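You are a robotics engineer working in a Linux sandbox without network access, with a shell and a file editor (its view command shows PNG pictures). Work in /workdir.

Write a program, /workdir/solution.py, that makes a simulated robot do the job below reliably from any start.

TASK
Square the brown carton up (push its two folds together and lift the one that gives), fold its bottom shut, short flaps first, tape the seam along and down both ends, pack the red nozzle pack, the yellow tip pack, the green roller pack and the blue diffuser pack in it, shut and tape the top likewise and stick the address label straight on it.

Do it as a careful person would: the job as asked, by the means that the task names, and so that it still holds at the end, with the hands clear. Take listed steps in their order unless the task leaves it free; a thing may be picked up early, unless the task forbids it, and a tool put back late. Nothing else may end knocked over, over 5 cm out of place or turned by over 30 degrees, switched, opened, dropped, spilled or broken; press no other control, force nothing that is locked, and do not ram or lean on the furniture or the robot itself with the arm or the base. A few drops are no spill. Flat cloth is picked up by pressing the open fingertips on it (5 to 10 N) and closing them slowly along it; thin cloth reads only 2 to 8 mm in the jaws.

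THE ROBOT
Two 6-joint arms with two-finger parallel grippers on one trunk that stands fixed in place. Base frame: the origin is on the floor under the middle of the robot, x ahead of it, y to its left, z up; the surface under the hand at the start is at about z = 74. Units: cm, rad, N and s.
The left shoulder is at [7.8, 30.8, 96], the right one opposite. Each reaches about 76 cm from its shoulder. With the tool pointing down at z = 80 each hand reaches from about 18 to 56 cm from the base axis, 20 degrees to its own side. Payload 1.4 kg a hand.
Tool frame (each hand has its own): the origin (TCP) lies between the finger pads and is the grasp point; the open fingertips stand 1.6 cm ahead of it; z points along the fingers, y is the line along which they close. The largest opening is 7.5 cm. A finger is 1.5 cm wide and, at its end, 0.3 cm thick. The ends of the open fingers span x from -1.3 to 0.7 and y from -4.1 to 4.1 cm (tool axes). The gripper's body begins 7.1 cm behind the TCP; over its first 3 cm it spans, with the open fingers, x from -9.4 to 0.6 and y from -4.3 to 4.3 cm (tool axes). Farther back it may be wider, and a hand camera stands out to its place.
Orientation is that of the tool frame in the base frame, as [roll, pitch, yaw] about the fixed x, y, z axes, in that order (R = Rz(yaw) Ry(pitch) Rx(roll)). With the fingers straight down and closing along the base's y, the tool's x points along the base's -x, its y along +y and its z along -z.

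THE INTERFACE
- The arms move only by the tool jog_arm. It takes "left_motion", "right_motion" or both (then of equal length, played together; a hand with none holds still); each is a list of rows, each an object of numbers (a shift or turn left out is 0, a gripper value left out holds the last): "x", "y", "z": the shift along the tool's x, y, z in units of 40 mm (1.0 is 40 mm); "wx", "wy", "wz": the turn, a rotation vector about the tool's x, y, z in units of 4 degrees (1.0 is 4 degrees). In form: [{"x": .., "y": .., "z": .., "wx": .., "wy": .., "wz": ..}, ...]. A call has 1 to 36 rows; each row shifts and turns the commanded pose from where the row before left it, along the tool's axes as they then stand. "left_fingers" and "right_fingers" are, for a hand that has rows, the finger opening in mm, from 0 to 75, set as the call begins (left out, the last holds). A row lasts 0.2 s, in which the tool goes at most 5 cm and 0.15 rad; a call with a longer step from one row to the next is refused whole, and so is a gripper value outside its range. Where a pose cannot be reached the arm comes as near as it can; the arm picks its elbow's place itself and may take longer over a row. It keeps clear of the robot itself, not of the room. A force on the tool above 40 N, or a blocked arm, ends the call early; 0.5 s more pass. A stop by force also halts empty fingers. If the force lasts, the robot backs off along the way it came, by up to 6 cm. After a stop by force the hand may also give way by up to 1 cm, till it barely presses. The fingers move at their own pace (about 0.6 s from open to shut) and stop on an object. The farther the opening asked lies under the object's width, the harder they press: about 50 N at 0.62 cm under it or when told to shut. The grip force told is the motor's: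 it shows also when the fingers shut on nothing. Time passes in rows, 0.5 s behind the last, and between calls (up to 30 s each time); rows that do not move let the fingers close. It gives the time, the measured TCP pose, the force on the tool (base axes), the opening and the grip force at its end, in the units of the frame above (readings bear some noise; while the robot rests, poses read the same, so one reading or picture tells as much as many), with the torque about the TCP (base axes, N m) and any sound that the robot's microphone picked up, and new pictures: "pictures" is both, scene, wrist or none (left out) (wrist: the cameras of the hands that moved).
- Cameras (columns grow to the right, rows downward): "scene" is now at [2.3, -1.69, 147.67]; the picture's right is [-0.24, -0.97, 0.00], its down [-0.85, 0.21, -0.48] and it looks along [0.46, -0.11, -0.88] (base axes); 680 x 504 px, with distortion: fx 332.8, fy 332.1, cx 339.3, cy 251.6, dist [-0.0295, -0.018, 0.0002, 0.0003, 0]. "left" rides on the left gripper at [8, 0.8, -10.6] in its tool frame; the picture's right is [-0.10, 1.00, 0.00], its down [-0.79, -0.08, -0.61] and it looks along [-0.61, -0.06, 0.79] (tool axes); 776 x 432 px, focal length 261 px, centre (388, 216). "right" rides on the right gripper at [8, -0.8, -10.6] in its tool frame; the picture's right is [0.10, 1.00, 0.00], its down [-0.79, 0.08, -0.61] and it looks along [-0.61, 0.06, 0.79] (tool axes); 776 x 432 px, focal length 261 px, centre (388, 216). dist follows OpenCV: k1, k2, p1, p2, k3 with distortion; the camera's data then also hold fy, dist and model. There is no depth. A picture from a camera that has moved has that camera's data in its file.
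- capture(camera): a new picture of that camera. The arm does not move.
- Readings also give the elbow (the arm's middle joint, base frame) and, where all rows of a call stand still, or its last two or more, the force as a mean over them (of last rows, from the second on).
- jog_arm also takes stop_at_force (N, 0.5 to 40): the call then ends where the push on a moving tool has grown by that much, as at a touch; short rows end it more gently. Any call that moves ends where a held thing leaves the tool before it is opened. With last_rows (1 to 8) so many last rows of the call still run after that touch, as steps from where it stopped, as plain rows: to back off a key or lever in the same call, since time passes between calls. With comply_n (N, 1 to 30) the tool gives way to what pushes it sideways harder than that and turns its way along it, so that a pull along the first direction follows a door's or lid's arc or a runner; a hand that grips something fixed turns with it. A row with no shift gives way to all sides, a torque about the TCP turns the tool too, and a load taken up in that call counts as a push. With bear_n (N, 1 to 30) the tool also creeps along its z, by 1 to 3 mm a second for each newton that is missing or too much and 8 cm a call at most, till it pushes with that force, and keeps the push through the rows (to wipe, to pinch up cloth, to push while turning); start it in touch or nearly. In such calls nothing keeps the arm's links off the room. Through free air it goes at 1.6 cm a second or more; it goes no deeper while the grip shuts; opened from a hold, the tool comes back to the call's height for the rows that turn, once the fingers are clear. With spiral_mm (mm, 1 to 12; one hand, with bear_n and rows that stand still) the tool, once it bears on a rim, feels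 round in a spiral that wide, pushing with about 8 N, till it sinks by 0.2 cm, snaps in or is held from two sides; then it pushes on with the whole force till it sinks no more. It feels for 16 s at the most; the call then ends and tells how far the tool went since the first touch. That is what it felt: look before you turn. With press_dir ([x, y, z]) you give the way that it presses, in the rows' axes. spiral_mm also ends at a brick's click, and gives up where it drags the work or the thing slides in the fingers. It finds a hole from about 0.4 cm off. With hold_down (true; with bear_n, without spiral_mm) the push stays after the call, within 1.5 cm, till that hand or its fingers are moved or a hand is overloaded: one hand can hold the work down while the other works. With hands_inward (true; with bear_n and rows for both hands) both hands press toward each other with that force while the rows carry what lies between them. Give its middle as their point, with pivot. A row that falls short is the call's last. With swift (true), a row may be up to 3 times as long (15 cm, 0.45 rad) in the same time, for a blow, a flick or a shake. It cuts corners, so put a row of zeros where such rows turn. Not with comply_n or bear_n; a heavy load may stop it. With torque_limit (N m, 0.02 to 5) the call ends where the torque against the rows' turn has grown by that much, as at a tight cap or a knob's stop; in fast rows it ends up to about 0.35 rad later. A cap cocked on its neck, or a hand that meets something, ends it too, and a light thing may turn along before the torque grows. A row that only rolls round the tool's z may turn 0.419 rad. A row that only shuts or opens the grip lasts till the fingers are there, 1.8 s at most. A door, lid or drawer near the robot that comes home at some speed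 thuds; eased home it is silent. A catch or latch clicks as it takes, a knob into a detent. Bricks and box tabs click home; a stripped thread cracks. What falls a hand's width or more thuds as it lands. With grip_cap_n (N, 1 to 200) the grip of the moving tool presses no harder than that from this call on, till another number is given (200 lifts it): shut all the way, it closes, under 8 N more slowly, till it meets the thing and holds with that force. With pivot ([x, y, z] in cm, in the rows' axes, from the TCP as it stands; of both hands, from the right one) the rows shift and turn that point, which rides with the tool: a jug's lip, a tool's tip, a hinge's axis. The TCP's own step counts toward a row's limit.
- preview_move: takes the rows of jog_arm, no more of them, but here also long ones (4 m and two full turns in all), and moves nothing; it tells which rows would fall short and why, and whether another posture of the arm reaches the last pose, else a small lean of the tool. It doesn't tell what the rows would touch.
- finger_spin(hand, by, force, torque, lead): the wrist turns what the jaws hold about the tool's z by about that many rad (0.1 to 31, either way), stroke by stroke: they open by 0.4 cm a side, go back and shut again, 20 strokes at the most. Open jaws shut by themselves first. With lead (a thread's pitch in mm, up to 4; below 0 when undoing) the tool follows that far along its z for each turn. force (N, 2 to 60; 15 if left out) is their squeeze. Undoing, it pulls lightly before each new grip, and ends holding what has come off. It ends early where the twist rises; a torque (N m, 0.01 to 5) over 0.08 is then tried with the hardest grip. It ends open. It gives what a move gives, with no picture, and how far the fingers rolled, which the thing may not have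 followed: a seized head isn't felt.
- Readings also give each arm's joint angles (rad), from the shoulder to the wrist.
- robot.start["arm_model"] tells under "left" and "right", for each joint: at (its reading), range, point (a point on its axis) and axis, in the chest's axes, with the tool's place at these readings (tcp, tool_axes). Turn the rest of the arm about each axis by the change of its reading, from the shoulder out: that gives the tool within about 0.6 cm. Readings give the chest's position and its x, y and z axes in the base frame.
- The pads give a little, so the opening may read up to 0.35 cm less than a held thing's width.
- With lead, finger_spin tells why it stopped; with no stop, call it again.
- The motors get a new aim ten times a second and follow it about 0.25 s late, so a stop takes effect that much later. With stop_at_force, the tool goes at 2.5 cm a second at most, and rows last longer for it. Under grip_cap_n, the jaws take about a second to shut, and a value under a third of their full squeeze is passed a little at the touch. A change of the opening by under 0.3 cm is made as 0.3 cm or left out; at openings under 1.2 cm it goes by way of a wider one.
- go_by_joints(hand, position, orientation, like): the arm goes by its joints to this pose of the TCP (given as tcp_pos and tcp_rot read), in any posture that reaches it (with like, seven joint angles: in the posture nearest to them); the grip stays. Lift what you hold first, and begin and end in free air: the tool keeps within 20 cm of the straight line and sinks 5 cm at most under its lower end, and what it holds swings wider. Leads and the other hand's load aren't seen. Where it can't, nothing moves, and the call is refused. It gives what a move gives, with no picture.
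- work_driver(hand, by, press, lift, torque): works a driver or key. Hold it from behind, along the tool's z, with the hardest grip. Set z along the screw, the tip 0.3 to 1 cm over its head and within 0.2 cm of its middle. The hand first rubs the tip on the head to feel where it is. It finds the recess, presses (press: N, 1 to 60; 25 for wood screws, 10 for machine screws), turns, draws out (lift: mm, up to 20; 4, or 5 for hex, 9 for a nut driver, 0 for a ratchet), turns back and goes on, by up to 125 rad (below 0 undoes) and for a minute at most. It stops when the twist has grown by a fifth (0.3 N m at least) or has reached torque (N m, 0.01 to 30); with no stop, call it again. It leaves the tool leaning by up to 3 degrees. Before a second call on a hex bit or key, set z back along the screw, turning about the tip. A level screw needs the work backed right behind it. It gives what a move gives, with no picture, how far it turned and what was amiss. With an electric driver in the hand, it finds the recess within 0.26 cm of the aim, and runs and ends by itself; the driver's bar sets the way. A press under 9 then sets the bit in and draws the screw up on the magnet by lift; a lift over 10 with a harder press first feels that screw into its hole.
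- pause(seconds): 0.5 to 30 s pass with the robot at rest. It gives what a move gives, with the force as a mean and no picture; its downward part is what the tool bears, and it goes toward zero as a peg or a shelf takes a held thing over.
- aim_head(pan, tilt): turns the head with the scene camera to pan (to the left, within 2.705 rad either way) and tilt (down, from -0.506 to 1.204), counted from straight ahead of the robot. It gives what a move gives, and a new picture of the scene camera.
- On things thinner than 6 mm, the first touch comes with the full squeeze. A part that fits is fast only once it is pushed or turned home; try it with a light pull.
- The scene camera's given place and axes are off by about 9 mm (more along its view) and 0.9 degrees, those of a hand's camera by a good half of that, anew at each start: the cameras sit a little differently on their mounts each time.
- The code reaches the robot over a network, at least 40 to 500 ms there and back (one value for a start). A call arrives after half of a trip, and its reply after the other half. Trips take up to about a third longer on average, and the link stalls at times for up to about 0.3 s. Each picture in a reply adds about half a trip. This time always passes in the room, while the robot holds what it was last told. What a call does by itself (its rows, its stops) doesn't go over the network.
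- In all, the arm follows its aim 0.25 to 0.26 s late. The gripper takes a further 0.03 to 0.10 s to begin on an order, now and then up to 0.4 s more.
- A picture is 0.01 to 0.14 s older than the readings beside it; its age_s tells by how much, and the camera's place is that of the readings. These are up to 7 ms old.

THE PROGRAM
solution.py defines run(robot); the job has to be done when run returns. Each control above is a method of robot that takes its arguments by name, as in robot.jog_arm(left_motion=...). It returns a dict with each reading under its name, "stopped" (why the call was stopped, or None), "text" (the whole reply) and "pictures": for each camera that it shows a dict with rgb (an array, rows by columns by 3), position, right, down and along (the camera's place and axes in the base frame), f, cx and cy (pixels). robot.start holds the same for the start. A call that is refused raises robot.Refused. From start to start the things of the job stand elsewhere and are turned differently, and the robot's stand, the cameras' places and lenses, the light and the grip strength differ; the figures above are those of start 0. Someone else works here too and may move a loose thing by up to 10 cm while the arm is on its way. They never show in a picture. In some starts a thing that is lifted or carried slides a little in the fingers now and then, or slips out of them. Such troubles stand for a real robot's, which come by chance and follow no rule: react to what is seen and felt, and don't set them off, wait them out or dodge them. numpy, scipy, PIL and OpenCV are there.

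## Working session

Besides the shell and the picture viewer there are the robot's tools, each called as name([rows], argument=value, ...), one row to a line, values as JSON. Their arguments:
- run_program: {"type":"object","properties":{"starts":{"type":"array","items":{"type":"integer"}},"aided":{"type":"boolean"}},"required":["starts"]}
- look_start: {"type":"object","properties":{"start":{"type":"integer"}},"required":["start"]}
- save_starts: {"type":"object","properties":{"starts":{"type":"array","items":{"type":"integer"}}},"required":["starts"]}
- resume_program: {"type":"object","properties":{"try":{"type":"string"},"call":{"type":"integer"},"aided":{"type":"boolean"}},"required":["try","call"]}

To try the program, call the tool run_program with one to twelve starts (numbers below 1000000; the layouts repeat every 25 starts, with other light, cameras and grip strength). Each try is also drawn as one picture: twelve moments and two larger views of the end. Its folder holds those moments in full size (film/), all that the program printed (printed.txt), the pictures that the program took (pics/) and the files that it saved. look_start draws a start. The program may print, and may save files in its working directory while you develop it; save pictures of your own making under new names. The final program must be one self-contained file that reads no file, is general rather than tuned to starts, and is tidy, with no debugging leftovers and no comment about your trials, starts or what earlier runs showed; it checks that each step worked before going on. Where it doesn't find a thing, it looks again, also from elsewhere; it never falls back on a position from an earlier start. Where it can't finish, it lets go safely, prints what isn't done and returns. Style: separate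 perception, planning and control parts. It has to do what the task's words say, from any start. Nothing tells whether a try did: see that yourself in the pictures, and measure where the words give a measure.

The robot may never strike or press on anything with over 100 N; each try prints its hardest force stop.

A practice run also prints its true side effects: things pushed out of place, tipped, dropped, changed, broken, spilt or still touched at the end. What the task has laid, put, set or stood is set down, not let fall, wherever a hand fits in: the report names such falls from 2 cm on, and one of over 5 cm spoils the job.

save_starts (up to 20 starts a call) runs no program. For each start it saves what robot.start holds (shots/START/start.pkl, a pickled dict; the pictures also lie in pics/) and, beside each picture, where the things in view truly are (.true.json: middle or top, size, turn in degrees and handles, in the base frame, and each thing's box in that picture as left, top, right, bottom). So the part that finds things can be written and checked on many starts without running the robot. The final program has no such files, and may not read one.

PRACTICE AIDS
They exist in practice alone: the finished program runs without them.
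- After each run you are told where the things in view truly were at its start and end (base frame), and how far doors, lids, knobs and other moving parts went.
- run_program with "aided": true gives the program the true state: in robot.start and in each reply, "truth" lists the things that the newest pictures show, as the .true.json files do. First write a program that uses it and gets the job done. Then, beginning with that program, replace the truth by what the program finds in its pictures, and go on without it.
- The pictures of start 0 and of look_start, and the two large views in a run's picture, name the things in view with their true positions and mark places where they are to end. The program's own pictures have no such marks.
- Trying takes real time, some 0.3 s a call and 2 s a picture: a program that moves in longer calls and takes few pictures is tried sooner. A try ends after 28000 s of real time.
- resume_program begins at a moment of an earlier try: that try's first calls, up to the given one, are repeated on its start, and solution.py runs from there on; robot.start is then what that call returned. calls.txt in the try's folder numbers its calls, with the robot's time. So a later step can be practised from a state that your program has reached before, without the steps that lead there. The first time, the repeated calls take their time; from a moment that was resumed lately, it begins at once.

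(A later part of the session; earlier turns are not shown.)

View /workdir/dev/stops125.png

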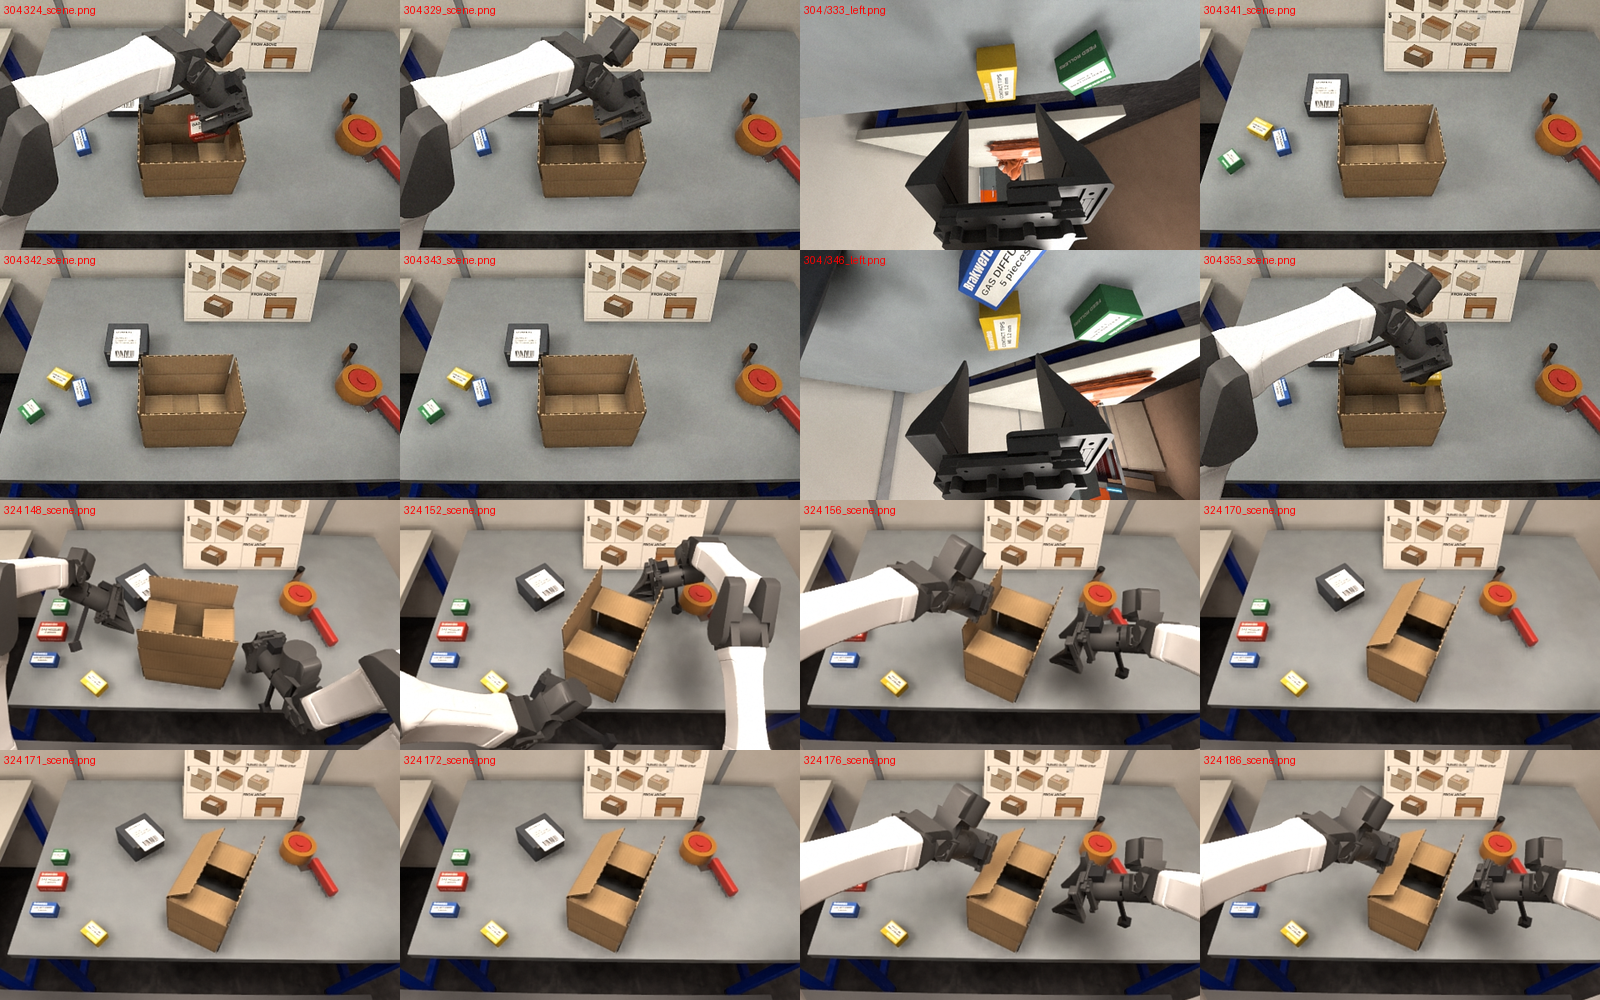

